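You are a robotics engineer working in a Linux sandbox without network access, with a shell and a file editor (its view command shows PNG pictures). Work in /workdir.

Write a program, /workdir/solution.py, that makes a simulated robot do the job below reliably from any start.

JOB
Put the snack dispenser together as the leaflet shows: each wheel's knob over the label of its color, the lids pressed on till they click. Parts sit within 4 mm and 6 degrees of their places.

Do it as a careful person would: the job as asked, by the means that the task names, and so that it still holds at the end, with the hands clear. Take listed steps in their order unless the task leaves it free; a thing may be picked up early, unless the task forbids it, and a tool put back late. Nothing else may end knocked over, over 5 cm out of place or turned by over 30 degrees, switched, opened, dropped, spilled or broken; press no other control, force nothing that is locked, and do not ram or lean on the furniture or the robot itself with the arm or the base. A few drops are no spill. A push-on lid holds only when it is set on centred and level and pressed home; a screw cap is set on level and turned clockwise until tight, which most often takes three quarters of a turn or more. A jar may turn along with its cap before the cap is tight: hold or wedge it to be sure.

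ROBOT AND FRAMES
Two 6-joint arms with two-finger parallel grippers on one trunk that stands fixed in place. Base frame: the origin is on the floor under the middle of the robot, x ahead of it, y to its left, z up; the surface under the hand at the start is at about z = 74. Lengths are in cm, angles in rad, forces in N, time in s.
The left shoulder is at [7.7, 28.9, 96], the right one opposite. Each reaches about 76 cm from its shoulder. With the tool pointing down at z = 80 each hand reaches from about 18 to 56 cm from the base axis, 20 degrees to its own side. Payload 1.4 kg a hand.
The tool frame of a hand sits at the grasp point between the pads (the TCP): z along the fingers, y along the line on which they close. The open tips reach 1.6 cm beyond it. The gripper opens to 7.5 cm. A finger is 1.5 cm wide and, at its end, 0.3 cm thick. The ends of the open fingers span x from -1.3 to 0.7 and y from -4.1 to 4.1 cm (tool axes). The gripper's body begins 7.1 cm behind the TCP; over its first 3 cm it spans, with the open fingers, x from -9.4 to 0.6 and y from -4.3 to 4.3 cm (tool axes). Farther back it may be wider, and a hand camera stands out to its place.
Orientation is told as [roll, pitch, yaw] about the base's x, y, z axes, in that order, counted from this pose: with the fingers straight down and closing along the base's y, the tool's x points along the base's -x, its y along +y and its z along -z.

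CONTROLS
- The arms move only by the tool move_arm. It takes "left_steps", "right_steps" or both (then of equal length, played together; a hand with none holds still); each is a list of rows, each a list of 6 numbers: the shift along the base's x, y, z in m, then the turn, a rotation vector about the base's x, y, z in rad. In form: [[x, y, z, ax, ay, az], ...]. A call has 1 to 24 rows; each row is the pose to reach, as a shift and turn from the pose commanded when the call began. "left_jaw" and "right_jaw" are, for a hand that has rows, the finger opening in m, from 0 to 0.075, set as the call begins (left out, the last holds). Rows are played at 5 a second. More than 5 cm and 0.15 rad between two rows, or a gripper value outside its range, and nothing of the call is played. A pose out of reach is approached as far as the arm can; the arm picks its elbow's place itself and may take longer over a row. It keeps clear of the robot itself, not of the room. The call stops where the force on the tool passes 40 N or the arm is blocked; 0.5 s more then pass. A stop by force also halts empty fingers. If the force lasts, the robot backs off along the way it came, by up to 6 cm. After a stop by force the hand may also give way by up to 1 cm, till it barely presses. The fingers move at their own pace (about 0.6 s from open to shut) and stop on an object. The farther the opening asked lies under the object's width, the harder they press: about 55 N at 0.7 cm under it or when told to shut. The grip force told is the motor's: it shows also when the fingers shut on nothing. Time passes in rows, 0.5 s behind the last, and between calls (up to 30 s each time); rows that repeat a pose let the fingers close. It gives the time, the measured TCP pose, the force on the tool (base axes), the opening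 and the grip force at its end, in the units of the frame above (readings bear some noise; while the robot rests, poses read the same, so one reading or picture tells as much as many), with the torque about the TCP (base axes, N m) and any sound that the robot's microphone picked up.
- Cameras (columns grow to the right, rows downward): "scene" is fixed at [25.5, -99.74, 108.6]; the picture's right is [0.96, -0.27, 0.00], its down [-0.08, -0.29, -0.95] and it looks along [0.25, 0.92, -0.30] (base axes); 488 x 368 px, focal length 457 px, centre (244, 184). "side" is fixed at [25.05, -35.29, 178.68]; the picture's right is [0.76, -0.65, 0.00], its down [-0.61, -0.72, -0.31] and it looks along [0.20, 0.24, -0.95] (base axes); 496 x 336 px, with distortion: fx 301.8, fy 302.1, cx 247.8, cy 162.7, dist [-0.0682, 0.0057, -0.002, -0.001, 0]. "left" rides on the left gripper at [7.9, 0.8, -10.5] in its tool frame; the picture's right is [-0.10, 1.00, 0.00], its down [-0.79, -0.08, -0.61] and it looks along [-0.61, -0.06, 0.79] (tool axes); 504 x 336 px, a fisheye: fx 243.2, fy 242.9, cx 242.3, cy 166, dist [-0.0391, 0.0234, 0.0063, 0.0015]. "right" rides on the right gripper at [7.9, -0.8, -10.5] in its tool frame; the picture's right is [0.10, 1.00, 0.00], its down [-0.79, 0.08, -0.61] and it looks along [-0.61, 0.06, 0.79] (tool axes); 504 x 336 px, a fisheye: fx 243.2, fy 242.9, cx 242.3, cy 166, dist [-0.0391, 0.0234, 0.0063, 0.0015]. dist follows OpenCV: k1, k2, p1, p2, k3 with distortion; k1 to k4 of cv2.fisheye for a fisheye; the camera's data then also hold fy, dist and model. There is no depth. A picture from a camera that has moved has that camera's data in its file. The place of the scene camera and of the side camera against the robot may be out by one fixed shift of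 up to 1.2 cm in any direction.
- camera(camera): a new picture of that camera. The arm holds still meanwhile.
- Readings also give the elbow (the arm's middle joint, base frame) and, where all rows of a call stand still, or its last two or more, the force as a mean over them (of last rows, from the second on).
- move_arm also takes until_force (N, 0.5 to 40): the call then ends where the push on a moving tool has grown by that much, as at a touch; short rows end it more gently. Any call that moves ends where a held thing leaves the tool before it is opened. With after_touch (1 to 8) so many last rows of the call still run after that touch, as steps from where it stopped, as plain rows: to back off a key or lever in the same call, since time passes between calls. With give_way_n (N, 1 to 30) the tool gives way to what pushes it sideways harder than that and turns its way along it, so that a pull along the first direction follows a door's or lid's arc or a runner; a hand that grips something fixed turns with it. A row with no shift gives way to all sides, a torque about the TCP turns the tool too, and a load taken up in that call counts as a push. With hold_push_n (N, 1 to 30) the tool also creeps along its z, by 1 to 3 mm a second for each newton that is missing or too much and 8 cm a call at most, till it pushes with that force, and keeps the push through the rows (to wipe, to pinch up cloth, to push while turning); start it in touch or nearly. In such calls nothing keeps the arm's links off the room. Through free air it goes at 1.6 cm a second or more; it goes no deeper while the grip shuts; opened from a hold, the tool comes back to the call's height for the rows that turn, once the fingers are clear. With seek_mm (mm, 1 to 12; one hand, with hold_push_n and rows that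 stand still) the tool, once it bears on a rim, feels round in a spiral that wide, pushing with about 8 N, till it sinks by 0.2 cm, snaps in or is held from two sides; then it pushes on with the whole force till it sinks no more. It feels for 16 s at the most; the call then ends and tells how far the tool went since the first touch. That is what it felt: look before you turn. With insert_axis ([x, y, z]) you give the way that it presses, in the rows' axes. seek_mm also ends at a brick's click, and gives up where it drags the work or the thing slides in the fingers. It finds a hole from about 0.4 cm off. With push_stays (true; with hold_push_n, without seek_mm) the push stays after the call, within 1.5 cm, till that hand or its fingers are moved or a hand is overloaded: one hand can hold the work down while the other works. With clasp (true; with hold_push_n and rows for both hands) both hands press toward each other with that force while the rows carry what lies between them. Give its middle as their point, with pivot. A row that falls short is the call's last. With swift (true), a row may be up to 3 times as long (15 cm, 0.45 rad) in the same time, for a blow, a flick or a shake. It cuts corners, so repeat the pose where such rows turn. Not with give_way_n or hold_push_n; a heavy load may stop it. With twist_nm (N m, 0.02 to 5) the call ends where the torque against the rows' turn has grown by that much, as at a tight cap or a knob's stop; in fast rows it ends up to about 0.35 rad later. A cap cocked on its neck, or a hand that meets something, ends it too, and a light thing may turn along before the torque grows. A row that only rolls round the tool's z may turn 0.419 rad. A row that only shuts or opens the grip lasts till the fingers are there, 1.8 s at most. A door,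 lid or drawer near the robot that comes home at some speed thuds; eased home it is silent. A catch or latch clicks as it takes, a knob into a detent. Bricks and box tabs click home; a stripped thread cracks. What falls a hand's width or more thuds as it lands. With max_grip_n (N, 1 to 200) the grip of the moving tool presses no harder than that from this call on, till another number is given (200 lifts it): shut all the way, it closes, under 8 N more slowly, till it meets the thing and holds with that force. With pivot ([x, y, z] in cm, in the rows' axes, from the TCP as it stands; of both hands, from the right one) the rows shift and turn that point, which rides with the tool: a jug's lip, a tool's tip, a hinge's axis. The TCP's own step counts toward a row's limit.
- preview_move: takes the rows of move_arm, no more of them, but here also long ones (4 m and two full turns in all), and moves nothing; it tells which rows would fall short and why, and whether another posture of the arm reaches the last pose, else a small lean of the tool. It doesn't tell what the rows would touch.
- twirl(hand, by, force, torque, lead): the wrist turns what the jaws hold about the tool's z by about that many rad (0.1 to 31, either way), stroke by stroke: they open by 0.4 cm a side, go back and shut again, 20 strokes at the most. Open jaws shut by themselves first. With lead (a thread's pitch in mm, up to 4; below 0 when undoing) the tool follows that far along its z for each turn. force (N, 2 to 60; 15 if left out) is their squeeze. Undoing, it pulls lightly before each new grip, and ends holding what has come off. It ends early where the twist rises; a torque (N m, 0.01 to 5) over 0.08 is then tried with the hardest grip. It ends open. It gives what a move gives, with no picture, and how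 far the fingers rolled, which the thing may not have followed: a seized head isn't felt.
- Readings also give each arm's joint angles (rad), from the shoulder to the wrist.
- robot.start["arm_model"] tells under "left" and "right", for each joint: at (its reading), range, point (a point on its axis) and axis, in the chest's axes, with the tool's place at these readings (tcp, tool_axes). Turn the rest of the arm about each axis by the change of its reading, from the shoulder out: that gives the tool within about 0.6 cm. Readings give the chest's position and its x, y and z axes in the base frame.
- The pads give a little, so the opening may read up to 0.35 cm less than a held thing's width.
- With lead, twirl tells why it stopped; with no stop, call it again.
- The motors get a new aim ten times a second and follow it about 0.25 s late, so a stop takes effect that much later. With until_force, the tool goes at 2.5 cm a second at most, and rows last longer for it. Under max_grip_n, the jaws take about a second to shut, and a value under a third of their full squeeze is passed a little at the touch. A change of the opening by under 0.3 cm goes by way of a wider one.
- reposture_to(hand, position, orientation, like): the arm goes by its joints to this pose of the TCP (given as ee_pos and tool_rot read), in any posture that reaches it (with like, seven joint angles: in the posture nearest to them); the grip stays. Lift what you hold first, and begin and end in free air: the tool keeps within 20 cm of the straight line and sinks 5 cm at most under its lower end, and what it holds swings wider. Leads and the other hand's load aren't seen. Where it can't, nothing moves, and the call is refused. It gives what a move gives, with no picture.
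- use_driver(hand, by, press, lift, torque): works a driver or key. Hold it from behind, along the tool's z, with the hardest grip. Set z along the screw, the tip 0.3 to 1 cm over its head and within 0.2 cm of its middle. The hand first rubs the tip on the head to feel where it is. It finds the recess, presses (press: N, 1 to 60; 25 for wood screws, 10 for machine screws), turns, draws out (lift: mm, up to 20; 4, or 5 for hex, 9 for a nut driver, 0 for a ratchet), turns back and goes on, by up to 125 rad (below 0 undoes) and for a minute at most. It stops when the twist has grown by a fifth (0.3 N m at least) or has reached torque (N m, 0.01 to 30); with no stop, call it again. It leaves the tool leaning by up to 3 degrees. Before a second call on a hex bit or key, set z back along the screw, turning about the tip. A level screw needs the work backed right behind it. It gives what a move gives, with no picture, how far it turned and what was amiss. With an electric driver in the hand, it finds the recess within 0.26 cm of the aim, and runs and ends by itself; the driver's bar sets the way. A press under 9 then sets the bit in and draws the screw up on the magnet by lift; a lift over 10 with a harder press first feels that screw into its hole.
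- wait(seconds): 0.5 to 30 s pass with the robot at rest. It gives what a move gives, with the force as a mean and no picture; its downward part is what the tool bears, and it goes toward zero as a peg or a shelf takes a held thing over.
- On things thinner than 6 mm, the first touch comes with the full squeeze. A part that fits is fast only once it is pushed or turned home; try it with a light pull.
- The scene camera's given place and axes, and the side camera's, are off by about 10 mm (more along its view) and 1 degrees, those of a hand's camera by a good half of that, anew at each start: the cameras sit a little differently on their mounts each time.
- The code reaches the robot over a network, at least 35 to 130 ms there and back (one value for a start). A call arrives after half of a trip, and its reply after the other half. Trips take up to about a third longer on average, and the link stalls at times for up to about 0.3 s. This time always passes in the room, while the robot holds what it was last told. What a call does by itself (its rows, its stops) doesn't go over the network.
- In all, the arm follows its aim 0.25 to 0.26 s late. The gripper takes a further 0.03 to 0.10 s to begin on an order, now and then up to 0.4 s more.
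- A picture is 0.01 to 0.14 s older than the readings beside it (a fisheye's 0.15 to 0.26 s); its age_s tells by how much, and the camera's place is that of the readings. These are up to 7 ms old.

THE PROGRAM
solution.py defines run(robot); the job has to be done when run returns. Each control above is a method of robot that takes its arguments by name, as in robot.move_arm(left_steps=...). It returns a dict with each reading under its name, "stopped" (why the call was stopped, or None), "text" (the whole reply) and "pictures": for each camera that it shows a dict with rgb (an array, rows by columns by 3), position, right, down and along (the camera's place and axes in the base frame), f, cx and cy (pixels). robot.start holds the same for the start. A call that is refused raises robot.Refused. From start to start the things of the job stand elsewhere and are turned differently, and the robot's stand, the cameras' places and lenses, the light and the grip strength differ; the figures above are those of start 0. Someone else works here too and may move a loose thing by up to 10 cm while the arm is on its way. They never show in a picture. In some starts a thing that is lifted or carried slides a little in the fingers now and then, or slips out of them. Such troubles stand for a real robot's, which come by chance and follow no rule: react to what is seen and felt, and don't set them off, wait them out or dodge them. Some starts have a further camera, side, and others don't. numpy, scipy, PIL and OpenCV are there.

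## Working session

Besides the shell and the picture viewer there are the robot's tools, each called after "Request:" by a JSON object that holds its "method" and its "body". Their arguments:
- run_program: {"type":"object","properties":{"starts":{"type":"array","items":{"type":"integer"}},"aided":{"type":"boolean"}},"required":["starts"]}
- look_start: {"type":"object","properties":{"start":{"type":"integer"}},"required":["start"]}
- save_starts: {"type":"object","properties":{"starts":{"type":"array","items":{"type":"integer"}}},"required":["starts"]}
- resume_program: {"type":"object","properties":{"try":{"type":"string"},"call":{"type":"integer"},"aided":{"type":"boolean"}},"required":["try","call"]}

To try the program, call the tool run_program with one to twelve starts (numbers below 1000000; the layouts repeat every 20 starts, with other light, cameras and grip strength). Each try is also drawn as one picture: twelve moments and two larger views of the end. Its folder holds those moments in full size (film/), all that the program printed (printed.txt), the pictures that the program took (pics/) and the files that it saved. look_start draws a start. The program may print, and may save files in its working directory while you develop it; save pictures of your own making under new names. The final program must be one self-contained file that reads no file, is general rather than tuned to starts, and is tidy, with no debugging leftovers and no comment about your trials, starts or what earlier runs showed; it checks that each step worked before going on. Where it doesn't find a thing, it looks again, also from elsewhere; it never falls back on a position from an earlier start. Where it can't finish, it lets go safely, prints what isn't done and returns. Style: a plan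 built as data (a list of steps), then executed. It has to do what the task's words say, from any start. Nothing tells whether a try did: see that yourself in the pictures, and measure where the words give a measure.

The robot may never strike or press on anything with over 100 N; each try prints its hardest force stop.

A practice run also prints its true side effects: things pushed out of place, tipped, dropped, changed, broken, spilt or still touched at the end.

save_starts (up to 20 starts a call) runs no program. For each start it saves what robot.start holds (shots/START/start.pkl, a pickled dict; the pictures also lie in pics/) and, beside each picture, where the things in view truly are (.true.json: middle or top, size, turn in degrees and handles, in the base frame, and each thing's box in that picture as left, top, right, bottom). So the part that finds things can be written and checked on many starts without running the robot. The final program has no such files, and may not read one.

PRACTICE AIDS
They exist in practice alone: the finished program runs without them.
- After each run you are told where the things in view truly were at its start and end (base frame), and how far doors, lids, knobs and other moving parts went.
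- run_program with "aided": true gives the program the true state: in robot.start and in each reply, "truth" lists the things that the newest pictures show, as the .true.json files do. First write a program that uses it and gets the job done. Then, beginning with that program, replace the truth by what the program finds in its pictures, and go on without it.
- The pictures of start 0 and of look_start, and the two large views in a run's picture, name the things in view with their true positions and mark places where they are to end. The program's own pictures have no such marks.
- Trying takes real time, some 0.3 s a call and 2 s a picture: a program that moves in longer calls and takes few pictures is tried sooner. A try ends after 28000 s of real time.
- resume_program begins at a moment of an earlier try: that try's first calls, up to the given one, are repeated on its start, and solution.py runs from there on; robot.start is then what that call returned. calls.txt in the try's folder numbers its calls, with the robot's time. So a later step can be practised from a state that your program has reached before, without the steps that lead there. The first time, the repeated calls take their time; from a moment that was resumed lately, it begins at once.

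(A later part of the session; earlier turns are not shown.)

```bash
cd /workdir; cat dev/src/3_vision.py dev/src/4_world.py
```

```text
# -------------------------------------------------------------------- vision

Edges = namedtuple('Edges', 'points pixels normals slopes lit weights')
Fit = namedtuple('Fit', 'step info pull support count')


def camera_pose(picture):
    axes = np.array([picture['right'], picture['down'], picture['along']]).T
    return pose(Rotation.from_matrix(axes).as_matrix(), picture['position'])


def hidden(points, eye, bodies):
    """Which points the solids of the (shape, pose) pairs hide from the eye."""
    out = np.zeros(len(points), bool)
    for shape, T in bodies:
        if len(shape.planes) and len(points):
            local = place(inv(T), points)
            depth = -(shape.planes[..., :3] @ local.T + shape.planes[..., 3:] + 0.03)
            rate = shape.planes[..., :3] @ (place(inv(T), [eye]) - local).T + 1e-12
            t = depth / rate
            out |= (np.where(rate < 0, t, 0).max(1) < np.where(rate > 0, t, 1).min(1).clip(max=1)).any(0)
    return out


def match(offsets, strengths, expected, sigma):
    """The likely offset of each edge point, and how sure that is."""
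    p = strengths * np.exp(-0.5 * ((offsets - expected[:, None]) / sigma) ** 2)
    total = p.sum(1)
    return (p * offsets).sum(1) / (total + 1e-9), total / (total + 0.15)


class View:
    """A fisheye picture and the pose T that its camera is believed to have."""

    def __init__(self, picture):
        self.T = camera_pose(picture)
        self.focal = np.array([picture['f'], picture.get('fy', picture['f'])])
        self.centre = np.array([picture['cx'], picture['cy']])
        self.bend = np.r_[np.array(picture['dist'])[::-1], 1]
        self.rgb = cv2.GaussianBlur(picture['rgb'].astype(np.float32), (0, 0), 0.5)
        self.size = np.array(self.rgb.shape[1::-1])
        light = self.rgb.mean(2)
        level = cv2.GaussianBlur(light, (0, 0), 6)[..., None] + 50
        colours = np.dstack([light, self.rgb[..., 0] - self.rgb[..., 2], 1.5 * (self.rgb[..., 1] - light)])
        self.gx, self.gy = [cv2.Scharr(colours, -1, *order, scale=1 / 32) / level for order in ((1, 0), (0, 1))]

    def pixels(self, points):
        c = (points - self.T[:3, 3]) @ self.T[:3, :3]
        r = np.hypot(c[..., 0], c[..., 1]) + 1e-9
        angle = np.minimum(np.arctan2(r, c[..., 2]), 1.5)
        return c[..., :2] * (angle * np.polyval(self.bend, angle ** 2) / r)[..., None] * self.focal + self.centre

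    def inside(self, pixels):
        return ((pixels > 3) & (pixels < self.size - 4)).all(-1) & (norm(pixels - self.centre) < 262)

    def edges(self, shape, T, hiders):
        """The shape's edge points in view; slopes are pixels per twist of the shape."""
        eye = self.T[:3, 3]
        points, ways = place(T, shape.points), shape.ways @ T[:3, :3].T
        across = np.cross(ways, unit(points - eye))
        points = points + unit(across) * shape.radius[:, None]
        keep = np.flatnonzero(self.inside(self.pixels(points)) & (norm(across) > 0.3))
        keep = keep[~hidden(points[keep], eye, [(shape, T)] + hiders)]
        points, pixels = points[keep], self.pixels(points[keep])
        moves = np.stack([(self.pixels(points + 0.01 * axis) - pixels) / 0.01 for axis in np.eye(3)], -1)
        along = np.einsum('nij,nj->ni', moves, ways[keep])
        normals = unit(along)[:, ::-1] * [-1, 1]
        lit = np.sign(np.einsum('ni,nij,nj->n', normals, moves, shape.lit[keep] @ T[:3, :3].T))
        slopes = np.concatenate([moves, np.cross((points - T[:3, 3])[:, None], moves)], -1)
        return Edges(points, pixels, normals, slopes, lit, np.minimum(1, norm(along) * Shape.SPACING / 4))

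    def peaks(self, edges, reach):
        """Offsets and strengths of the picture's edges along each normal."""
        steps = np.arange(-reach - 0.5, reach + 0.6, 0.5)
        n = edges.normals
        tangents = n[:, ::-1] * [1, -1]
        gx = gy = 0
        for shift in (-1.3, 0, 1.3):
            at = ((edges.pixels + shift * tangents)[:, None] + steps[:, None] * n[:, None]).astype(np.float32)
            gx = gx + cv2.remap(self.gx, at, None, cv2.INTER_CUBIC) / 3
            gy = gy + cv2.remap(self.gy, at, None, cv2.INTER_CUBIC) / 3
        across, along = [gx * u[:, 0, None, None] + gy * u[:, 1, None, None] for u in (n, tangents)]
        size = norm(across)
        before, here, after = size[:, :-2], size[:, 1:-1], size[:, 2:]
        strengths = ((here > before) & (here >= after)) * here ** 2 / (here ** 2 + 0.015 ** 2)
        strengths *= np.exp(-(norm(along)[:, 1:-1] / (here + 1e-6) / 0.45) ** 2)
        strengths *= np.where(across[:, 1:-1, 0] * edges.lit[:, None] < -0.5 * here, 0.15, 1)
        fine = (before - after) / np.minimum(before - 2 * here + after, -1e-9)
        return steps[1:-1] + 0.25 * np.clip(fine, -1, 1), strengths

    @cached_property
    def edge_maps(self):
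        """Edge strength in eight directions, blurred much and little."""
        maps = {2.6: [], 1.2: []}
        for angle in np.arange(8) * np.pi / 8:
            c, s = np.cos(angle), np.sin(angle)
            across, along = ((self.gx * c + self.gy * s) ** 2).sum(2), ((self.gy * c - self.gx * s) ** 2).sum(2)
            strength = np.maximum(across - 3 * along, 0) / (across + 0.025 ** 2)
            for blur, layers in maps.items():
                layer = cv2.GaussianBlur(strength, (0, 0), blur)
                layers.append(np.pad(layer - cv2.blur(layer, (21, 21)), 1))
        return [np.array(layers) for layers in maps.values()]

    def search(self, edges, spread):
        """The twist, of those that the spread allows, that lays most edge points on edges."""
        pick = slice(None, None, 1 + len(edges.points) // 110)
        pixels, slopes, normals = edges.pixels[pick], edges.slopes[pick], edges.normals[pick]
        layer = np.round(np.arctan2(normals[:, 1], normals[:, 0]) / np.pi * 8).astype(int) % 8
        values, vectors = np.linalg.eigh(spread)
        root = vectors * np.sqrt(np.maximum(values, 0))
        rng = np.random.default_rng(0)
        best = np.zeros((1, 6))
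        for level, scale, tries, keep in ((0, 1.1, 1500, 40), (0, 0.3, 25, 30), (1, 0.15, 30, 15), (1, 0.07, 40, 1)):
            draws = np.vstack([best, np.repeat(best, tries, 0) + scale * rng.normal(size=(len(best) * tries, 6))])
            at = np.clip(np.round(pixels + np.einsum('nij,kj->kni', slopes, draws @ root.T, optimize=True)) + 1,
                         0, self.size + 1).astype(int)
            score = self.edge_maps[level][layer, at[..., 1], at[..., 0]].mean(1) - 0.001 * (draws ** 2).sum(1)
            best = draws[np.argsort(-score)[:keep]]
        return root @ best[0]

    def fit(self, shape, T, spread, hiders):
        """Fits the shape near T. Gives the twist, and its evidence in information form."""
        edges = self.edges(shape, T, hiders)
        if len(edges.points) < 12:
            return None
        doubt = np.sqrt(np.einsum('nij,jk,nik->', edges.slopes, spread, edges.slopes) / len(edges.points))
        step = self.search(edges, spread) if doubt > 3 else np.zeros(6)
        for reach, sigmas in ((5, (2.2, 1.9, 1.6, 1.4, 1.2)), (3, (1.1, 1.0, 0.9, 0.8, 0.7, 0.7))):
            edges = self.edges(shape, twist(T, step), hiders)
            if len(edges.points) < 12:
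                return None
            offsets, strengths = self.peaks(edges, reach)
            H = np.einsum('ni,nij->nj', edges.normals, edges.slopes)
            offsets = offsets + (H @ step)[:, None]
            for sigma in sigmas:
                found, sure = match(offsets, strengths, H @ step, sigma)
                weighted = H.T * sure * edges.weights / max(sigma, 1.0) ** 2
                info, pull = weighted @ H, weighted @ found
                step = spread @ np.linalg.solve(np.eye(6) + info @ spread, pull)
        return Fit(step, info, pull, np.average(sure, weights=edges.weights), edges.weights.sum())


# --------------------------------------------------------------- world model

def variances(shift, turn):
    """A twist's covariance from its deviations in cm and degrees."""
    return np.diag(np.r_[np.broadcast_to(shift, 3), np.broadcast_to(turn, 3) * DEG] ** 2)


class Node:
    """A frame whose pose T in its parent is estimated."""
    size = 6
    slope = np.eye(6)

    def __init__(self, parent, T):
        self.parent, self.T = parent, T

    def nudge(self, step):
        self.T = twist(self.T, step)


class Chain(Node):
    """An arm's joints, read with offsets and sagging under the arm's weight."""
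    size = 9

    def __init__(self, parent, hand, reading):
        self.parent, self.hand, self.reading = parent, hand, reading
        self.errors = np.r_[np.zeros(6), 0.1 * DEG, 0.1 * DEG, 0.9 * DEG]

    def offsets(self, q, errors):
        sag = errors[..., 6:] * sag_torques(q)
        return errors[..., :6] + sag @ np.eye(6)[1:4]

    def bent(self, q, errors):
        return shifted(forward(self.hand, q + self.offsets(q, errors)), -shoulder(self.hand))

    @property
    def T(self):
        return self.bent(inverse(self.hand, self.reading), self.errors)

    @property
    def slope(self):
        here = self.T
        near = self.bent(inverse(self.hand, self.reading), self.errors + 1e-5 * np.eye(9))
        return np.array([gap(T, here) for T in near]).T / 1e-5

    def nudge(self, step):
        self.errors = self.errors + step


class Thing(Node):
    """A part. Its parent is None on the table, the tool in a hand, or the foot once it is fitted."""

    def __init__(self, kind, T):
        super().__init__(None, T)
        self.kind, self.shape = kind, SHAPES[kind]
        self.misses, self.side, self.home, self.grasp = 0, None, None, None


Arm = namedtuple('Arm', 'base chain tool camera')


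class World:
    SLACK = variances(0.07, 0.15)
    NEW = variances((3, 3, 0.01), (0.1, 0.1, 15))
    NUDGED = variances((0.25, 0.25, 0.01), (0.1, 0.1, 2.5))
    IN_HAND = variances((0.2, 0.05, 0.2), (1, 3, 1))
    SEATED = variances(0.06, 1)

    def __init__(self, start):
        self.nodes, self.things, self.arms, self.widths = [], [], {}, {}
        self.P = np.zeros((0, 0))
        for hand in SIDE:
            reading = read_pose(start, hand)
            base = self.add(Node(None, pose(p=shoulder(hand))), variances(0.7, 1.0))
            chain = self.add(Chain(base, hand, reading), np.diag(np.r_[[2.3] * 6, 0.05, 0.07, 0.5] * DEG) ** 2)
            tool = self.add(Node(chain, np.eye(4)), self.SLACK)
            mount = inv(reading) @ camera_pose(start['pictures'][hand])
            self.arms[hand] = Arm(base, chain, tool, self.add(Node(tool, mount), variances(0.45, 0.4)))
            self.widths[hand] = start[hand + '_width']

    def add(self, node, spread):
        node.span = slice(len(self.P), len(self.P) + node.size)
        self.nodes.append(node)
        self.P = block_diag(self.P, spread)
        return node

    def loosen(self, node, spread):
        self.P[node.span, node.span] += spread

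    def reset(self, node, parent, T, spread):
        """Gives the node a pose that owes nothing to earlier pictures."""
        node.parent, node.T = parent, T
        self.P[node.span] = self.P[:, node.span] = 0
        self.loosen(node, spread)

    def locate(self, node):
        """The node's pose in the room, and its twist per change of the state."""
        if node is None:
            return np.eye(4), np.zeros((6, len(self.P)))
        above, J = self.locate(node.parent)
        T = above @ node.T
        J = lever(T[:3, 3] - above[:3, 3]) @ J
        J[:, node.span] += both_ways(above) @ node.slope
        return T, J

    def where(self, node):
        return np.eye(4) if node is None else self.where(node.parent) @ node.T

    def between(self, node, other):
        """The node's pose, and the slope of its twist against the other node."""
        (T, J), (base, K) = self.locate(node), self.locate(other)
        return T, J - lever(T[:3, 3] - base[:3, 3]) @ K

    def hand_over(self, node, parent):
        """Changes the node's parent and keeps what is known of its pose."""
        T, J = self.between(node, parent)
        above = self.where(parent)
        change = np.eye(len(self.P))
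        change[node.span] = both_ways(above).T @ J
        self.P = change @ self.P @ change.T
        node.parent, node.T = parent, inv(above) @ T

    def update(self, A, info, pull):
        """Takes in evidence about the twist A @ state."""
        gain = self.P @ A.T @ np.linalg.inv(np.eye(len(A)) + info @ A @ self.P @ A.T)
        step = gain @ pull
        self.P = self.P - gain @ info @ A @ self.P
        self.P = (self.P + self.P.T) / 2
        for node in self.nodes:
            node.nudge(step[node.span])

    def read(self, reply):
        """Takes new readings. The farther an arm went, the less its slack is the same."""
        for hand, arm in self.arms.items():
            reading = read_pose(reply, hand)
            moved = gap(reading, arm.chain.reading)
            same = np.exp(-norm(moved[:3]) / 12 - norm(moved[3:]) / 0.6 - 0.01)
            arm.chain.reading, self.widths[hand] = reading, reply[hand + '_width']
            arm.tool.T = twist(np.eye(4), same * gap(arm.tool.T, np.eye(4)))
            self.P[arm.tool.span] *= same
            self.P[:, arm.tool.span] *= same
            self.loosen(arm.tool, (1 - same ** 2) * self.SLACK)

    def tool(self, hand):
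        return self.where(self.arms[hand].tool)

    def tool_at(self, hand, q):
        """Where the tool truly is when the joints read q."""
        arm = self.arms[hand]
        return arm.base.T @ arm.chain.bent(q, arm.chain.errors) @ arm.tool.T

    def joints(self, hand, T):
        """What the joints read when the tool truly is at T."""
        arm = self.arms[hand]
        q = true = inverse(hand, shifted(inv(arm.base.T) @ T @ inv(arm.tool.T), shoulder(hand)))
        for _ in range(3):
            q = true - arm.chain.offsets(q, arm.chain.errors)
        return np.where(true[..., 2:3] > 0.1 - KINK, q, JOINT_LOW)

    def held(self, hand):
        return next((thing for thing in self.things if thing.parent is self.arms[hand].tool), None)

    def hiders(self, but=None):
        return ([(hand_solid(round(self.widths[hand], 1)), self.tool(hand)) for hand in SIDE]
                + [(thing.shape, self.where(thing)) for thing in self.things if thing is not but])

    def see_fingers(self, hand, view):
        arm = self.arms[hand]
        if self.widths[hand] > 1.8 and not self.held(hand):
            view.T = self.where(arm.camera)
            T, A = self.between(arm.tool, arm.camera)
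            fit = view.fit(finger_outline(round(self.widths[hand], 2)), T, A @ self.P @ A.T, [])
            if fit and fit.support > 0.55:
                self.update(A, fit.info, fit.pull)

    def see(self, hand, view, thing, slips):
        """Fits one thing and updates the state. A slip is a spread by which it may have moved unseen."""
        camera = self.arms[hand].camera
        view.T = self.where(camera)
        T, A = self.between(thing, camera)
        known, axes, hiders = A @ self.P @ A.T, A[:, thing.span], self.hiders(thing)
        fit = None
        for slip in slips:
            loose = known + axes @ slip @ axes.T
            fit = view.fit(thing.shape, T, loose, hiders)
            if fit is None or fit.count < 10:
                return None
            if convincing(thing.kind, fit):
                if likelihood(loose, fit) > likelihood(known, fit) + 3:
                    self.loosen(thing, slip)
                self.update(A, fit.info, fit.pull)
                thing.misses = 0
                break
        return fit


def both_ways(T):
    return np.kron(np.eye(2), T[:3, :3])


def likelihood(spread, fit):
    M = np.eye(6) + fit.info @ spread
    return 0.5 * fit.pull @ spread @ np.linalg.solve(M, fit.pull) - 0.5 * np.linalg.slogdet(M)[1]


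def convincing(kind, fit):
    return fit is not None and fit.support > 0.36 + 0.9 / np.sqrt(fit.count)
```

```bash
cd /workdir; cat dev/src/5_plan.py dev/src/6_move.py
```

```text
# -------------------------------------------------------------------- grasps

Grasp = namedtuple('Grasp', 'T width opening cost')


class Obstacles:
    """Boxes, from (boxes, pose) pairs."""

    def __init__(self, bodies):
        self.boxes = [(T[:3, :3], T[:3, :3] @ box.mean(1) + T[:3, 3], (box[:, 1] - box[:, 0]) / 2)
                      for boxes, T in bodies for box in np.asarray(boxes, float)]

    def clearance(self, centres, radii, most=4.0):
        """The least gap, up to `most`, for each set of balls."""
        gaps = np.full(centres.shape[:2], most)
        radii = np.broadcast_to(radii, gaps.shape)
        x, y, z = np.ascontiguousarray(centres.transpose(2, 0, 1))
        for R, middle, half in self.boxes:
            reach = abs(R) @ half + most
            near = np.nonzero((z - radii < middle[2] + reach[2]) & (abs(x - middle[0]) - radii < reach[0])
                              & (abs(y - middle[1]) - radii < reach[1]))
            out = abs((centres[near] - middle) @ R) - half
            distance = norm(np.maximum(out, 0)) + np.minimum(out.max(-1), 0)
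            gaps[near] = np.minimum(gaps[near], distance - radii[near])
        return gaps.min(1)


def way_out(T, distance):
    """Tool poses drawn back from a grasp, a little steeper than along the fingers."""
    return shifted(T, distance * unit(0.3 * UP - T[..., :3, 2]))


def grasp(point, heading, tilt, width, floor=0.0, cost=0.0, margin=1.6, roll=0):
    """The tool's pose on a part, drawn back until the open fingertips are above `floor`."""
    opening = min(7.5, width + margin)
    T = pose(ry(roll * DEG)) @ tool_pose(point, heading * DEG, tilt * DEG)
    tips = place(T, list(product((-0.7, 0.7), both(opening / 2 + 0.3), (1.6,))))
    T = shifted(T, T[:3, 2] * max(0, floor - tips[:, 2].min()) / T[2, 2])
    return Grasp(T, width, opening, cost + ((tilt - 15) / 45) ** 2 + (roll / 30) ** 2)


def clear_of(kind, grasps):
    """The grasps in which the open hand keeps off the part itself."""
    part = Obstacles([(SHAPES[kind].boxes, pose())])

    def clearance(g):
        balls = hand_balls(round(g.opening, 1))
        tools = np.array([way_out(g.T, distance) for distance in (0, 1.2, 2.5)])
        return part.clearance(place(tools, balls[:, :3]), balls[:, 3]).min()
    return [g for g in grasps if clearance(g) > 0.1]


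def wheel_grasps(kind, paddles, span):
    """By the knob; or, only to bring it nearer, across the paddles or by one of them."""
    floor = 0.3 - REST_HEIGHT[kind]
    knob, others = [], []
    for heading, tilt in product((-90, 90), (-30, -20, -10, 0, 15, 30, 37, 44)):
        ahead = tool_pose((0, 0, 0), heading * DEG, tilt * DEG)[:3, 2]
        point = (0, -3.35 if heading > 0 else -3.15, 0) - 0.8 * ahead
        knob += [grasp(point, heading, tilt, 2.5, floor, 0, 1.2, roll) for roll in (-25, -12, 0, 12, 25)]
    for heading, tilt in product((-90, 90), (0, 15, 30, 45)):
        ahead = tool_pose((0, 0, 0), heading * DEG, tilt * DEG)[:3, 2]
        others.append(grasp((0, 0.9, 0.3), heading, tilt, span, floor, 3))
        others += [grasp((0, 0.9, 1.15) - 1.6 * ahead, heading, tilt, 0.2, floor, 4, 1.2, roll)
                   for roll in both(180 / paddles)]
    return clear_of(kind, knob) + others


def canister_grasps():
    """Across the canister, or by one of its end walls."""
    across = [grasp(rz(heading * DEG) @ [-2.0 * (tilt > 50), 0, 9], heading, tilt, 5.86)
              for heading in (0, 180) for tilt in range(-30, 81, 10)]
    wall = [grasp(rz(heading * DEG) @ [0.5 * (tilt > 50), side * 4.07, 10.4 + 0.5 * (tilt > 50)],
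                  heading, tilt, 0.3, cost=2, margin=2)
            for heading, tilt, side in product((90, 270), (0, 15, 30, 45, 55, 62, 69), (-1, 1))]
    return clear_of('canister', across + wall)


AROUND = range(0, 360, 15)
GRASPS = {
    'foot': clear_of('foot', [grasp((x, 0, 3.3), heading, tilt, 3.1, 2.1)
                              for x, heading, tilt in product(both(SOCKET_X), AROUND, (0, 15, 30, 45))]),
    'leg': [grasp((0, 0, 7), heading, tilt, 2.0, margin=2) for heading, tilt in product(AROUND, (10, 20, 30, 40, 50))],
    'bridge': clear_of('bridge', [grasp((0, 0, 1.2), heading, tilt, 5.6, 0.3)
                                  for heading, tilt in product((0, 180), range(-20, 41, 10))]),
    'chute': clear_of('chute', [grasp((0, 0, 7.2), heading, tilt, 5.6 if heading % 180 else 5.2,
                                      cost=0 if heading % 180 else 0.5)
                                for heading, tilt in product((0, 90, 180, 270), range(-30, 71, 10))]),
    'canister': canister_grasps(),
    'lid': [grasp((0, 0, 2.4), heading, tilt, 2.1, 1.25) for heading, tilt in product(AROUND, (0, 10, 20, 30, 40))],
    'orange': wheel_grasps('orange', 4, 3.2),
    'green': wheel_grasps('green', 6, 4.2),
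}

# Where the parts go in the foot's frame, how deep they go into what, and the turns that look the same.
Seat = namedtuple('Seat', 'x y z depth into turns')
HALF_TURN = [pose(), pose(rz(np.pi))]
WHEEL_SEAT = Seat(CHUTE_X, -0.87, 14.3, 5.9, 'chute', [pose(ry(a * DEG)) for a in range(-60, 61, 20)])
SEATS = {'leg': Seat(SOCKET_X, 0, 1.6, 2.2, 'foot', [pose(rz(a * DEG)) for a in AROUND]),
         'bridge': Seat(0, 0, 10.1, 2.0, 'leg', HALF_TURN),
         'chute': Seat(CHUTE_X, 0, 9.3, 2.4, 'bridge', HALF_TURN),
         'orange': WHEEL_SEAT, 'green': WHEEL_SEAT,
         'canister': Seat(CHUTE_X, 0, 16.85, 1.25, 'chute', HALF_TURN),
         'lid': Seat(CHUTE_X, 0, 27.45, 0.65, 'canister', HALF_TURN)}
HOVER, LIFT, BACK_OFF = 1.8, 3.5, 5.0


def seat_pose(kind, side):
    seat = SEATS[kind]
    return pose(p=(side * seat.x, seat.y, seat.z))


def on_table(kind, x, y, yaw):
    return pose(rz(yaw), (x, y, TABLE + REST_HEIGHT.get(kind, 0)))


# ---------------------------------------------------------- room for the arm

STAND = [[(-40, 15), both(45), (0, 90)], [(-40, 13), both(14), (0, 150)]]
JOINT_REACH = np.array([45, 45, 35, 22, 20, 12])
LINK_BALLS = np.array([[1, 0, 0, 5], [0.7, 0.3, 0, 4], [0.4, 0.6, 0, 4], [0, 1, 0, 4.5], [0, 0.5, 0.5, 4], [0, 0, 1, 4]])


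def arm_balls(hand, q, T, opening):
    balls = hand_balls(round(opening, 1))
    links = LINK_BALLS[:, :3] @ skeleton(hand, q)
    return np.concatenate([place(T, balls[:, :3]), links], -2), np.r_[balls[:, 3], LINK_BALLS[:, 3]]


def strain(q):
    """Grows toward the ends of the joints' ranges, and as the elbow straightens."""
    spare = np.minimum(q - JOINT_LOW, JOINT_HIGH - q).min(-1)
    bend = q[..., 2] + KINK
    return np.where((spare > 0.05) & (bend > 0.25), 0.01 / spare.clip(0.05) ** 2 + 0.1 / bend.clip(0.25) ** 3, np.inf)


class Planner:
    def __init__(self, world):
        self.world = world
        self.rng = np.random.default_rng(0)

    def bodies(self, *but):
        return [(thing.shape.boxes, self.world.where(thing)) for thing in self.world.things if thing not in but]

    def costs(self, hand, grasps, T, rise, others, mates=(), only=True):
        """For each grasp, the cost of holding a part at T and `rise` above it, and of coming or going empty.

        The hand may pass close to the part's mates, and keeps farther from the others.
        """
        cost = np.full(len(grasps), np.inf)
        index = np.flatnonzero(np.broadcast_to(only, len(grasps)))
        if not len(index):
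            return cost
        tools = T @ np.array([grasps[k].T for k in index])
        stages = np.stack([tools, shifted(tools, rise / 2 * UP), shifted(tools, rise * UP)]
                          + [way_out(tools, share * BACK_OFF) for share in (0.25, 0.6, 1)], 1)
        q = self.world.joints(hand, stages)
        effort = strain(q).max(1)
        openings = np.where(np.isfinite(effort), [grasps[k].opening for k in index], 0)
        for opening in np.unique(openings[openings > 0]):
            k = openings == opening
            centres, radii = arm_balls(hand, q[k], stages[k], opening)
            centres, radii = centres.reshape(k.sum(), -1, 3), np.tile(radii, 6)
            wide = Obstacles(list(others) + [(STAND, pose())]).clearance(centres, radii, 2.5)
            tight = np.minimum(Obstacles(mates).clearance(centres, radii, 1.0), (centres[..., 2] - radii).min(1) - TABLE)
            cost[index[k]] = np.where((wide > 0.4) & (tight > 0.12),
                                      effort[k] + 0.8 / wide.clip(0.4) + 0.1 / tight.clip(0.12), np.inf)
        return cost

    def pick_costs(self, hand, thing, T=None, only=True, others=None):
        """The cost of each grasp for lifting a thing, where it is or at T."""
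        grasps = GRASPS[thing.kind]
        T = self.world.where(thing) if T is None else T
        others = self.bodies(thing) if others is None else others
        return self.costs(hand, grasps, T, LIFT, others, only=only) + [g.cost / 2 for g in grasps]

    def seat_costs(self, hand, kind, grasps, T, others, mates, only=True):
        """For each grasp, the least cost of seating a part at T, and the turn that gives it."""
        seat = SEATS[kind]
        table = np.array([self.costs(hand, grasps, T @ turn, seat.depth + HOVER, others, mates, only)
                          for turn in seat.turns])
        return table.min(0) + [g.cost / 2 for g in grasps], table.argmin(0)

    def spots(self, thing, avoid, count):
        """Free places on the table for a thing."""
        draws = self.rng.uniform([24, -50, -np.pi], [54, 50, np.pi], (20 * count, 3))
        poses = np.array([on_table(thing.kind, *draw) for draw in draws])
        skins = place(poses, thing.shape.skin)
        free = Obstacles(self.bodies(thing) + list(avoid)).clearance(skins, 0) > 1.8
        return poses[free & (skins[..., 0] > 22).all(1) & (skins[..., 0] < 60).all(1)][:count]

    def vantage(self, hand, point, distances):
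        """A tool pose, with room round it, from which the hand's camera sees the point."""
        world = self.world
        mount = world.arms[hand].camera.T[:3, 3]
        toward = np.arctan2(*(point - shoulder(hand))[1::-1])
        tools, costs = [], []
        for distance, slope, swing, aside in product(distances, (15, 30, 45, 60), range(-60, 61, 15), (-20, 0, 20)):
            heading = toward + swing * DEG
            T = tool_pose((0, 0, 0), heading + aside * DEG, (72 - slope) * DEG)
            tools.append(shifted(T, point - distance * rz(heading) @ ry(slope * DEG)[:, 0] - T[:3, :3] @ mount))
            costs.append(distance / 8 + abs(slope - 35) / 30 + abs(aside) / 60 + self.rng.uniform(0, 0.5))
        tools = np.array(tools)
        q = world.joints(hand, tools)
        costs = np.where(np.isfinite(strain(q)), costs + strain(q), np.inf)
        usable = np.flatnonzero(np.isfinite(costs))
        usable = usable[self.room(hand, 3.0, 7.0)(q[usable]) > 6] if len(usable) else usable
        if not len(usable):
            return None
        ring = point + np.array(list(product(both(3.5), both(3.5), both(2))))
        other = [(hand_solid(7.5), world.tool(OTHER[hand]))]
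        hiding = [hidden(ring, place(T, [mount])[0], other).mean() for T in tools[usable]]
        return tools[usable[np.argmin(costs[usable] + 4 * np.array(hiding))]]

    def room(self, hand, opening, most=4.0):
        """A function that gives the arm's clearance, with what it holds, for rows of joint angles."""
        world, other = self.world, OTHER[hand]
        held = world.held(hand)
        centres, radii = arm_balls(other, world.joints(other, world.tool(other)), world.tool(other), 7.5)
        cubes = [np.c_[c - r, c + r] for c, r in zip(centres, radii) if r > 2] + [world.tool(other)[:3, 3, None] + both(4)]
        obstacles = Obstacles(self.bodies(held) + [(STAND + cubes, pose())])
        load = place(held.T, held.shape.skin) if held else np.zeros((0, 3))

        def clearance(q):
            tools = world.tool_at(hand, q)
            centres, radii = arm_balls(hand, q, tools, opening)
            centres, radii = np.concatenate([centres, place(tools, load)], 1), np.r_[radii, np.zeros(len(load))]
            return np.minimum(obstacles.clearance(centres, radii, most), (centres[..., 2] - radii).min(1) - TABLE)
        return clearance

    def route(self, hand, start, goal, opening):
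        """Joint angles from start to goal, one set a row, spaced closer where there is little room."""
        clearance = self.room(hand, opening)
        ends = np.array([start, goal])
        spots, tight = forward(hand, ends)[:, :3, 3], clearance(ends)
        for wanted in (2.5, 1.6, 1.0):
            def free(a, b):
                q = np.linspace(a, b, 2 + int(norm((b - a) * JOINT_REACH) / 1.5))
                away = norm(forward(hand, q)[:, None, :3, 3] - spots)
                needed = (np.minimum(tight - 0.2, 0.7 * tight) + wanted / 20 * away).min(1)
                return (clearance(q) > np.minimum(needed, wanted)).all()
            corners = [start, goal] if free(start, goal) else self.grow(hand, ends, free)
            if corners:
                short = corners[:1]
                while short[-1] is not corners[-1]:
                    later = corners[1 + [corner is short[-1] for corner in corners].index(True):]
                    short.append(next((c for c in later[:0:-1] if free(short[-1], c)), later[0]))
                return self.paced(hand, short, clearance)
        raise Trouble('no free way for the %s arm' % hand)

    def grow(self, hand, ends, free):
        """Grows paths from both ends, mostly upward, till two of them can be joined."""
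        trees = [[[end]] for end in ends]
        for k in range(500):
            mine, other = trees[k % 2], trees[1 - k % 2]
            path = mine[self.rng.integers(len(mine))]
            step = self.rng.uniform([-1, -0.7, 0], [0.4, 0.7, 1.3]) * self.rng.uniform(2, 14)
            q = path[-1] + (ends[1 - k % 2] - path[-1]) * self.rng.choice([0, 0, 0.2, 0.5])
            q = inverse(hand, shifted(forward(hand, q), step))
            q = np.clip(q, JOINT_LOW + [0.1, 0.1, 0.33, 0.1, 0.1, 0.1], JOINT_HIGH - 0.1)
            if len(path) < 5 and free(path[-1], q):
                mine.append(path + [q])
                for meeting in sorted(other, key=lambda p: norm((p[-1] - q) * JOINT_REACH))[:2]:
                    if free(q, meeting[-1]):
                        return (mine[-1] + meeting[::-1])[::-1 if k % 2 else 1]
        return None

    def paced(self, hand, corners, clearance):
        rows = []
        for a, b in zip(corners, corners[1:]):
            q = np.linspace(a, b, 40)
            tools = forward(hand, q)
            steps = np.array([gap(T, before) for T, before in zip(tools[1:], tools)])
            pace = np.clip(clearance(q[1:]), 1, 4) / 4
            time = np.r_[0, np.cumsum(np.maximum(norm(steps[:, :3]) / 4, norm(steps[:, 3:]) / 0.13) / pace + 1e-6)]
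            marks = np.linspace(0, time[-1], 2 + int(time[-1]))[1:]
            rows += [a + (b - a) * share for share in np.interp(marks, time, np.linspace(0, 1, 40))] + [b]
        return np.array(rows)


# -------------------------------------------------------------------- motion

class Mover:
    """Moves the arms to true poses and keeps the world model up to date."""

    def __init__(self, robot):
        self.robot, self.reply = robot, robot.start
        self.world = World(robot.start)
        self.planner = Planner(self.world)
        self.aims = {hand: self.reading(hand) for hand in SIDE}

    def reading(self, hand):
        return read_pose(self.reply, hand)

    def play(self, hand, aims, jaw=None, **options):
        """Plays poses as the arm reads them. Tells whether all were played."""
        if jaw is not None:
            options[hand + '_jaw'] = jaw / 100
        for first in range(0, len(aims), 24):
            part = aims[first:first + 24]
            options[hand + '_steps'] = [(gap(T, self.aims[hand]) * [0.01, 0.01, 0.01, 1, 1, 1]).tolist() for T in part]
            self.reply = self.robot.move_arm(**options)
            self.world.read(self.reply)
            cut_short = self.reply['stopped'] or 'out of reach' in self.reply['text']
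            self.aims[hand] = self.reading(hand) if cut_short or 'hold_push_n' in options else part[-1]
            if cut_short:
                return False
        return True

    def aim_for(self, hand, T):
        return forward(hand, self.world.joints(hand, T))

    def travel(self, hand, T, jaw=None):
        """Goes to T by a free way."""
        start, goal = inverse(hand, self.reading(hand)), self.world.joints(hand, T)
        if (goal <= JOINT_LOW).any() or (goal >= JOINT_HIGH).any():
            raise Trouble('a place is out of the %s arm\'s reach' % hand)
        opening = max(self.world.widths[hand], jaw or 0)
        self.aims[hand] = self.reading(hand) if self.hang(hand) > 0.4 else self.aims[hand]
        if not self.play(hand, forward(hand, self.planner.route(hand, start, goal, opening)), jaw):
            raise Trouble('the %s arm was stopped on its way' % hand)

    def hang(self, hand):
        return norm(gap(self.aims[hand], self.reading(hand))[:3])

    def shift(self, hand, step, pace=1.0, **options):
        """Moves the aim by a twist, in a straight line."""
        count = 1 + int(max(norm(step[:3]) / pace, norm(step[3:]) / 0.08))
        return self.play(hand, [twist(self.aims[hand], step * (k + 1) / count) for k in range(count)], **options)

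    def slide(self, hand, T, pace=1.0, **options):
        """Goes straight to T, making up for how far the arm now hangs off its aim."""
        return self.shift(hand, gap(self.aim_for(hand, T), self.reading(hand)), pace, **options)

    def settle(self, hand, T, point=(0, 0, 0), upright=1.0):
        """Corrects the aim till the tool rests at T; `point` is where, in the tool's frame, that matters most."""
        for gain in (0.7, 0.6, 0.5, 0.5, 0.4):
            tool = self.world.tool(hand)
            error = (place(T, [point]) - place(tool, [point]))[0] * [1, 1, upright]
            if norm(error) < 0.09 and norm(gap(T, tool)[3:]) < 0.7 * DEG:
                return
            self.shift(hand, gain * gap(self.aim_for(hand, T), self.reading(hand)) * [1, 1, upright, 1, 1, 1])

    def jaw(self, hand, opening, **options):
        self.play(hand, [self.aims[hand]] * 4, opening, **options)
        return self.reply[hand + '_width']

    def picture(self, hand):
        self.play(hand, [self.aims[hand]])
        return View(self.robot.camera(camera=hand)['pictures'][hand])
```

```bash
cd /workdir; cat dev/src/8_job.py
```

```text
# -------------------------------------------------------------------- skills

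PARTS = {'foot': 1, 'bridge': 1, 'block': 1, 'lid': 2, 'canister': 2, 'chute': 2, 'green': 1, 'orange': 1, 'leg': 2}
ORDER = list(SEATS)
EASY_SITE = 7.5
Move = namedtuple('Move', 'cost thing hand grasp to')
COST = attrgetter('cost')


class Handler(Mover):
    """Looks at, picks up and lets go of things."""

    def things(self, kind):
        return [thing for thing in self.world.things if thing.kind == kind]

    @property
    def foot(self):
        return self.things('foot')[0]

    def look(self, hand, *doubted):
        """Takes a picture and gives the things that it confirms. Doubted things are sought farther round."""
        world, view, seen = self.world, self.picture(hand), []
        world.see_fingers(hand, view)
        for thing in sorted(world.things, key=lambda t: (t.grasp is not None, list(PARTS).index(t.kind))):
            slip = world.IN_HAND if thing.grasp else world.SEATED if thing.parent else world.NUDGED
            fit = world.see(hand, view, thing, [0.3 * slip] + [10 * slip] * (thing in doubted or bool(thing.grasp)))
            if convincing(thing.kind, fit):
                seen.append(thing)
            elif fit:
                thing.misses += 1
        self.view = view
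        return seen

    def park(self, hand):
        T = tool_pose((27, 48 * SIDE[hand], 100), 0.6 * SIDE[hand], 10 * DEG)
        if norm(gap(T, self.world.tool(hand))[:3]) > 4:
            self.travel(hand, T, None if self.world.held(hand) else 3.0)

    def watch(self, hand, point, distances=(26, 32, 38, 45)):
        """Brings a free hand's camera to bear on a point, if it can."""
        T = self.planner.vantage(hand, point, distances)
        if T is not None:
            self.travel(hand, T, 3.0)
        return T is not None

    def grip(self, hand, thing, grasp):
        world, planned = self.world, self.world.where(thing)
        self.park(OTHER[hand])
        self.travel(hand, way_out(planned @ grasp.T, BACK_OFF), grasp.opening)
        for distance in (2.2, 0, None):
            if thing not in self.look(hand, thing) and distance is not None:
                thing.misses += 2
                raise Trouble('the %s is not where it was' % thing.kind)
            if norm(gap(world.where(thing), planned) * [1, 1, 1, 6, 6, 6]) > 1.5:
                raise Trouble('the %s has moved' % thing.kind)
            if distance is None:
                self.settle(hand, world.where(thing) @ grasp.T)
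            elif not self.slide(hand, way_out(world.where(thing) @ grasp.T, distance), 0.6, until_force=20):
                raise Trouble('the hand met something at the %s' % thing.kind)
        if abs(self.jaw(hand, 0) - grasp.width) > 0.6:
            self.jaw(hand, grasp.opening)
            thing.misses += 2
            raise Trouble('the hand missed the %s' % thing.kind)
        world.hand_over(thing, world.arms[hand].tool)
        world.loosen(thing, variances((0.12, 0.2, 0.12), 2.5))
        thing.grasp = grasp

    def lift(self, hand, thing, grasp):
        self.grip(hand, thing, grasp)
        self.slide(hand, shifted(self.world.tool(hand), LIFT * UP), 0.6)
        self.check_hold(hand, thing, self.look(hand))

    def check_hold(self, hand, thing, seen):
        if thing not in seen or self.world.widths[hand] < thing.grasp.width - 0.6:
            raise Trouble('the %s is not in the hand as it should be' % thing.kind)

    def let_go(self, hand, thing, parent, T, spread):
        """Opens the hand and draws it back; the thing is then expected at T in its new parent."""
        world = self.world
        self.jaw(hand, thing.grasp.opening)
        world.reset(thing, parent, T, spread)
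        thing.grasp = None
        self.slide(hand, way_out(world.tool(hand), BACK_OFF), 0.7)

    def set_down(self, hand, thing, T):
        world = self.world
        self.travel(hand, shifted(T, LIFT * UP) @ inv(thing.T))
        self.check_hold(hand, thing, self.look(hand))
        self.slide(hand, shifted(T, 0.8 * UP) @ inv(thing.T), 0.7)
        self.slide(hand, shifted(T, -0.25 * UP) @ inv(thing.T), 0.25, until_force=15)
        self.rest(hand, thing)

    def rest(self, hand, thing):
        """Lets go of a thing that stands on the table."""
        T = self.world.where(thing)
        self.let_go(hand, thing, None, on_table(thing.kind, *T[:2, 3], yaw_of(T)), 4 * self.world.NUDGED)
        self.look(hand, thing)


class Builder(Handler):
    """Chooses how to carry out each step, and does it."""
    labels = {'orange': -1, 'green': 1}

    def fitted(self, kind=None):
        return [thing for thing in self.world.things if thing.side is not None and kind in (None, thing.kind)]

    def loose(self, *kinds):
        return [thing for thing in self.world.things if thing.side is None and thing.kind in kinds]

    def supports(self, kind, side):
        into = SEATS[kind].into
        return [self.foot] if into == 'foot' else [part for part in self.fitted(into) if part.side * side >= 0]

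    def seat(self, kind, side):
        """A part's place in the foot's frame, following how the parts under it sit."""
        T = seat_pose(kind, side)
        below = [part for part in self.supports(kind, side) if part.parent]
        if not below:
            return T
        mouths = np.array([[part.home[0, 3] or T[0, 3], 0, T[2, 3] + SEATS[kind].depth] for part in below])
        moves = [part.T @ inv(part.home) for part in below]
        shifts = np.array([place(move, [mouth])[0] - mouth for move, mouth in zip(moves, mouths)])
        yaw = yaw_of(moves[0]) if len(below) == 1 else np.diff(shifts[:, 1])[0] / np.diff(mouths[:, 0])[0]
        return twist(T, np.r_[np.clip(shifts.mean(0)[:2], -0.3, 0.3), 0, 0, 0, np.clip(yaw, -0.04, 0.04)])

    def sides(self, kind):
        """The seats of a kind that are still empty."""
        every = [0] if kind == 'bridge' else [self.labels[kind]] if kind in self.labels else [-1, 1]
        return [side for side in every if side not in [part.side for part in self.fitted(kind)]]

    def built_before(self, kind, F):
        """The foot at F, with the parts that go on before this kind."""
        return [(self.foot.shape.boxes, F)] + [
            (SHAPES[earlier].boxes, F @ seat_pose(earlier, side)) for earlier in ORDER[:ORDER.index(kind)]
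            for side in self.sides(earlier) + [part.side for part in self.fitted(earlier)]]

    def left_lying(self, thing):
        """The other things that will still be on the table when this one is fitted."""
        later = self.loose('block', *ORDER[ORDER.index(thing.kind):])
        return [(other.shape.boxes, self.world.where(other)) for other in later if other is not thing]

    def seat_costs(self, hand, thing, side, F, grasps=None):
        mates = self.built_before(thing.kind, F)
        mates += [(part.shape.boxes, F @ part.T) for part in self.fitted(thing.kind)]
        return self.planner.seat_costs(hand, thing.kind, grasps or GRASPS[thing.kind],
                                       F @ seat_pose(thing.kind, side), self.left_lying(thing), mates)

    def onward(self, thing, F, sides=None):
        """Each hand's grasp costs for seating a thing."""
        return {hand: np.min([self.seat_costs(hand, thing, side, F)[0] for side in sides or self.sides(thing.kind)], 0)
                for hand in SIDE}

    def direct(self, thing, onward, others=None, T=None):
        """The best single grasp from the table to the seat."""
        costs = {hand: onward[hand] + self.planner.pick_costs(hand, thing, T, np.isfinite(onward[hand]), others)
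                 for hand in SIDE}
        hand = min(SIDE, key=lambda h: costs[h].min())
        return Move(costs[hand].min(), thing, hand, GRASPS[thing.kind][costs[hand].argmin()], None)

    def aside(self, thing, F, sides=None, avoid=()):
        """The best way to set a thing down where it can later be taken to its seat, with the foot at F."""
        planner, best = self.planner, Move(np.inf, thing, None, None, None)
        picks = {hand: planner.pick_costs(hand, thing) for hand in SIDE}
        if not np.isfinite(list(picks.values())).any():
            return best
        onward, here = self.onward(thing, F, sides), self.world.where(thing)
        later = self.built_before(thing.kind, F) + self.left_lying(thing)
        site = [([[both(15), both(9), (0, 30)]], F)]
        for k, T in enumerate(planner.spots(thing, site + list(avoid), 900)):
            if k > 200 and best.cost < 12:
                break
            cost = norm(gap(T, here)[:3]) / 40 + min(self.direct(thing, onward, later, T).cost,
                                                     20 + norm((T - F)[:3, 3]) / 5)
            for hand in SIDE:
                puts = cost + picks[hand] + planner.pick_costs(hand, thing, T, cost + picks[hand] < best.cost)
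                if puts.min() < best.cost:
                    best = Move(puts.min(), thing, hand, GRASPS[thing.kind][puts.argmin()], T)
        return best

    def make_room(self, things):
        """Moves away one thing that keeps the hands from one of these."""
        F = self.world.where(self.foot)
        for thing, other in product(things, self.loose(*ORDER[1:])):
            if other is not thing and norm((thing.T - other.T)[:3, 3]) < 25 and any(np.isfinite(
                    self.planner.pick_costs(hand, thing, others=self.planner.bodies(thing, other))).any() for hand in SIDE):
                move = self.aside(other, F, avoid=[([[both(14), both(14), (0, 30)]], thing.T)])
                if np.isfinite(move.cost):
                    return self.carry_out(move)
        raise Trouble('no way to get at the %s' % things[0].kind)

    def carry_out(self, move):
        if not np.isfinite(move.cost):
            return self.make_room([move.thing])
        self.lift(move.hand, move.thing, move.grasp)
        self.set_down(move.hand, move.thing, move.to)

    def gather(self):
        """Fetches the parts that the hands could not get at once the dispenser stands before them."""
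        F = self.world.where(self.foot)
        for thing in sorted(self.loose(*ORDER[2:]), key=lambda t: t.T[0, 3]):
            later = self.built_before(ORDER[min(ORDER.index(thing.kind) + 1, len(ORDER) - 1)], F) + self.left_lying(thing)
            now, then = [min(self.planner.pick_costs(hand, thing, others=others).min() for hand in SIDE)
                         for others in (None, later)]
            if then > now + 2:
                self.carry_out(self.aside(thing, F))

    def site_cost(self, F):
        """How hard the parts are to seat with the foot at F."""
        others = [(thing.shape.boxes, self.world.where(thing)) for thing in self.things('block')]

        def cost(kind, side, beside=()):
            mates = self.built_before(kind, F) + [(SHAPES[kind].boxes, F @ seat_pose(kind, s)) for s in beside]
            near = max(SIDE, key=lambda h: SIDE[h] * sum(self.world.where(t)[1, 3] for t in self.things(kind)))
            seat, least = SEATS[kind], np.inf
            for hand, extra in ((near, 0), (OTHER[near], 3)):
                for turn in seat.turns if kind in self.labels else seat.turns[:1]:
                    if least > extra + 1:
                        costs = self.planner.costs(hand, GRASPS[kind], F @ seat_pose(kind, side) @ turn,
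                                                   seat.depth + HOVER, others, mates)
                        least = min(least, extra + (costs + [g.cost for g in GRASPS[kind]]).min())
            return least

        total = 0.0
        for kind in ORDER[::-1]:
            sides = self.sides(kind)
            if np.isfinite(total):
                total += (cost(kind, sides[0]) if len(sides) == 1 else
                          min(cost(kind, first) + cost(kind, -first, [first]) for first in sides))
        return total

    def drags(self):
        """Ways to slide the foot, as (cost, poses, things in the way), cheapest first."""
        world, foot = self.world, self.foot
        start = world.where(foot)
        fixed = self.things('block') + self.things('leg')
        movable = [thing for thing in world.things if thing is not foot and thing not in fixed]
        share = np.linspace(0, 1, 13)
        early, late = np.minimum(2 * share, 1), np.maximum(2 * share - 1, 0)
        paths, costs = [], []
        for x, y, turn, (along, around) in product(range(36, 49, 3), range(-6, 7, 3), range(-105, 106, 15),
                                                  ((share, share), (early, late), (late, early))):
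            shift = np.r_[(x, y) - start[:2, 3], 0]
            path = np.tile(start, (len(share), 1, 1))
            path[:, :3, :3] = Rotation.from_euler('z', around[:, None] * turn * DEG).as_matrix() @ start[:3, :3]
            paths.append(shifted(path, along[:, None] * shift))
            costs.append(2 + norm(shift) / 10 + abs(turn) / 60 + 0.3 * (along is not share))
        paths, costs = np.array(paths), np.array(costs)
        rim = foot.shape.skin[foot.shape.skin[:, 2] == 0]
        rim = rim[(abs(rim[:, :2]) > (12, 6)).any(1)]
        swept = place(paths, rim).reshape(len(paths), -1, 3)

        def touches(thing):
            body = Obstacles([(thing.shape.boxes, world.where(thing))])
            return body.clearance(swept, 0) < min(1.6, body.clearance(place(start, rim)[None], 0)[0] - 0.3)
        allowed = (swept[..., 0].max(1) < max(60, place(start, rim)[:, 0].max() + 0.3)) & (swept[..., 0].min(1) > 23)
        allowed &= ~np.any([touches(thing) for thing in fixed], 0)
        blocked = np.array([touches(thing) for thing in movable]).T
        costs = costs + 3 * blocked.sum(1)
        return [(costs[k], paths[k], [thing for thing, hit in zip(movable, blocked[k]) if hit])
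                for k in np.argsort(costs) if allowed[k]]

    def plan_site(self):
        """The best drag of the foot as (poses, things in the way, hand, grasp), or None to leave it."""
        foot, planner = self.foot, self.planner
        least, best, sites = self.site_cost(self.world.where(foot)), None, {}
        for cost, path, blockers in self.drags():
            if cost + EASY_SITE > least or len(sites) > 40 and best:
                break
            key = path[-1].round(2).tobytes()
            if cost + sites.get(key, 0) > least:
                continue
            others, grips = planner.bodies(foot, *blockers), []
            for hand in SIDE:
                worst = np.zeros(len(GRASPS['foot']))
                for T in path[[0, 12, 6, 3, 9]]:
                    worst = np.maximum(worst, planner.costs(hand, GRASPS['foot'], T, 0, others, only=np.isfinite(worst)))
                worst = worst + [g.cost / 2 for g in GRASPS['foot']]
                grips.append((worst.min(), hand, GRASPS['foot'][worst.argmin()]))
            effort, hand, grasp = min(grips, key=lambda grip: grip[0])
            if cost + effort + EASY_SITE < least:
                if key not in sites:
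                    sites[key] = self.site_cost(path[-1])
                if cost + effort + sites[key] < least:
                    least, best = cost + effort + sites[key], (path, blockers, hand, grasp)
        return best

    def place_foot(self):
        """Slides the foot to where the arms can build on it, unless it lies well as it is."""
        for _ in range(3):
            drag = self.plan_site()
            if drag is None:
                return
            path, blockers, hand, grasp = drag
            lane = [([[both(15), both(9), (0, 30)]], T) for T in path[::2]]
            for thing in blockers:
                self.carry_out(self.aside(thing, path[-1], avoid=lane))
            self.grip(hand, self.foot, grasp)
            for T in path[1:]:
                if not self.slide(hand, T @ inv(self.foot.T), 0.8, until_force=25):
                    break
            self.rest(hand, self.foot)
            if norm(gap(self.world.where(self.foot), path[-1]) * [1, 1, 1, 0, 0, 12]) < 2:
                return

    def next_side(self, kind):
        """Of two empty seats, the one that a part in the other would hinder most."""
        F = self.world.where(self.foot)
        hand = max(SIDE, key=lambda h: SIDE[h] * sum(self.world.where(t)[1, 3] for t in self.loose(kind)))

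        def hindered(side):
            mates = self.built_before(kind, F) + [(SHAPES[kind].boxes, F @ seat_pose(kind, -side))]
            return self.planner.seat_costs(hand, kind, GRASPS[kind], F @ seat_pose(kind, side), [], mates)[0].min()
        return max(self.sides(kind), key=hindered)

    def fit(self, kind):
        """Puts a loose part into its seat, by way of the table if one grasp will not do."""
        side = self.next_side(kind)
        for _ in range(4):
            F, things = self.world.where(self.foot), self.loose(kind)
            move = min([self.direct(thing, self.onward(thing, F, [side])) for thing in things], key=COST)
            if move.cost > 6 and kind != 'leg':
                detour = min([self.aside(thing, F, [side]) for thing in things], key=COST)
                if detour.cost + 2 < move.cost:
                    self.carry_out(detour)
                    continue
            if np.isfinite(move.cost):
                self.lift(move.hand, move.thing, move.grasp)
                return self.insert(move.hand, move.thing, side)
            self.make_room(things)
        raise Trouble('no way to bring the %s to its place' % kind)

    def insert(self, hand, thing, side):
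        world, seat = self.world, SEATS[thing.kind]
        cost, turn = self.seat_costs(hand, thing, side, world.where(self.foot), [thing.grasp._replace(T=inv(thing.T))])
        turn = seat.turns[turn[0]]
        if not np.isfinite(cost[0]):
            turn = min(seat.turns, key=lambda R: strain(world.joints(
                hand, world.where(self.foot) @ seat_pose(thing.kind, side) @ R @ inv(thing.T))))

        def tool_for(height):
            return shifted(world.where(self.foot) @ self.seat(thing.kind, side) @ turn, height * UP) @ inv(thing.T)

        def offset():
            return gap(inv(world.where(self.foot)) @ world.where(thing), self.seat(thing.kind, side) @ turn)

        self.travel(hand, tool_for(seat.depth + HOVER))
        mouth = place(world.where(self.foot) @ seat_pose(thing.kind, side), [seat.depth * UP])[0]
        eyes = [hand] + [OTHER[hand]] * self.watch(OTHER[hand], mouth)

        def observe():
            seen = sum([self.look(eye, self.foot) for eye in eyes], [])
            self.check_hold(hand, thing, seen)
            if not any(part in seen for part in [self.foot] + self.fitted()):
                self.foot.misses += 2
                raise Trouble('the foot is not where it was')

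        observe()
        for attempt in range(4):
            self.slide(hand, tool_for(seat.depth + 0.5), 0.5)
            observe()
            self.settle(hand, tool_for(seat.depth + 0.5), thing.T[:3, 3], 0.3)
            self.slide(hand, tool_for(-0.5), 0.25, until_force=14)
            world.loosen(self.foot, 0.2 * world.NUDGED)
            world.loosen(thing, 0.3 * world.IN_HAND)
            observe()
            if offset()[2] < (0.25 if thing.kind != 'lid' else 0.5):
                break
        else:
            raise Trouble('the %s does not go in' % thing.kind)
        if thing.kind == 'lid':
            self.press(hand, thing)
        thing.side, thing.home = side, seat_pose(thing.kind, side) @ turn
        self.let_go(hand, thing, self.foot, self.seat(thing.kind, side) @ turn, world.SEATED)
        for eye in eyes:
            self.look(eye, thing)

    def press(self, hand, thing):
        self.shift(hand, np.array([0, 0, -4.0, 0, 0, 0]), 0.25, until_force=30)
        self.look(OTHER[hand])
```

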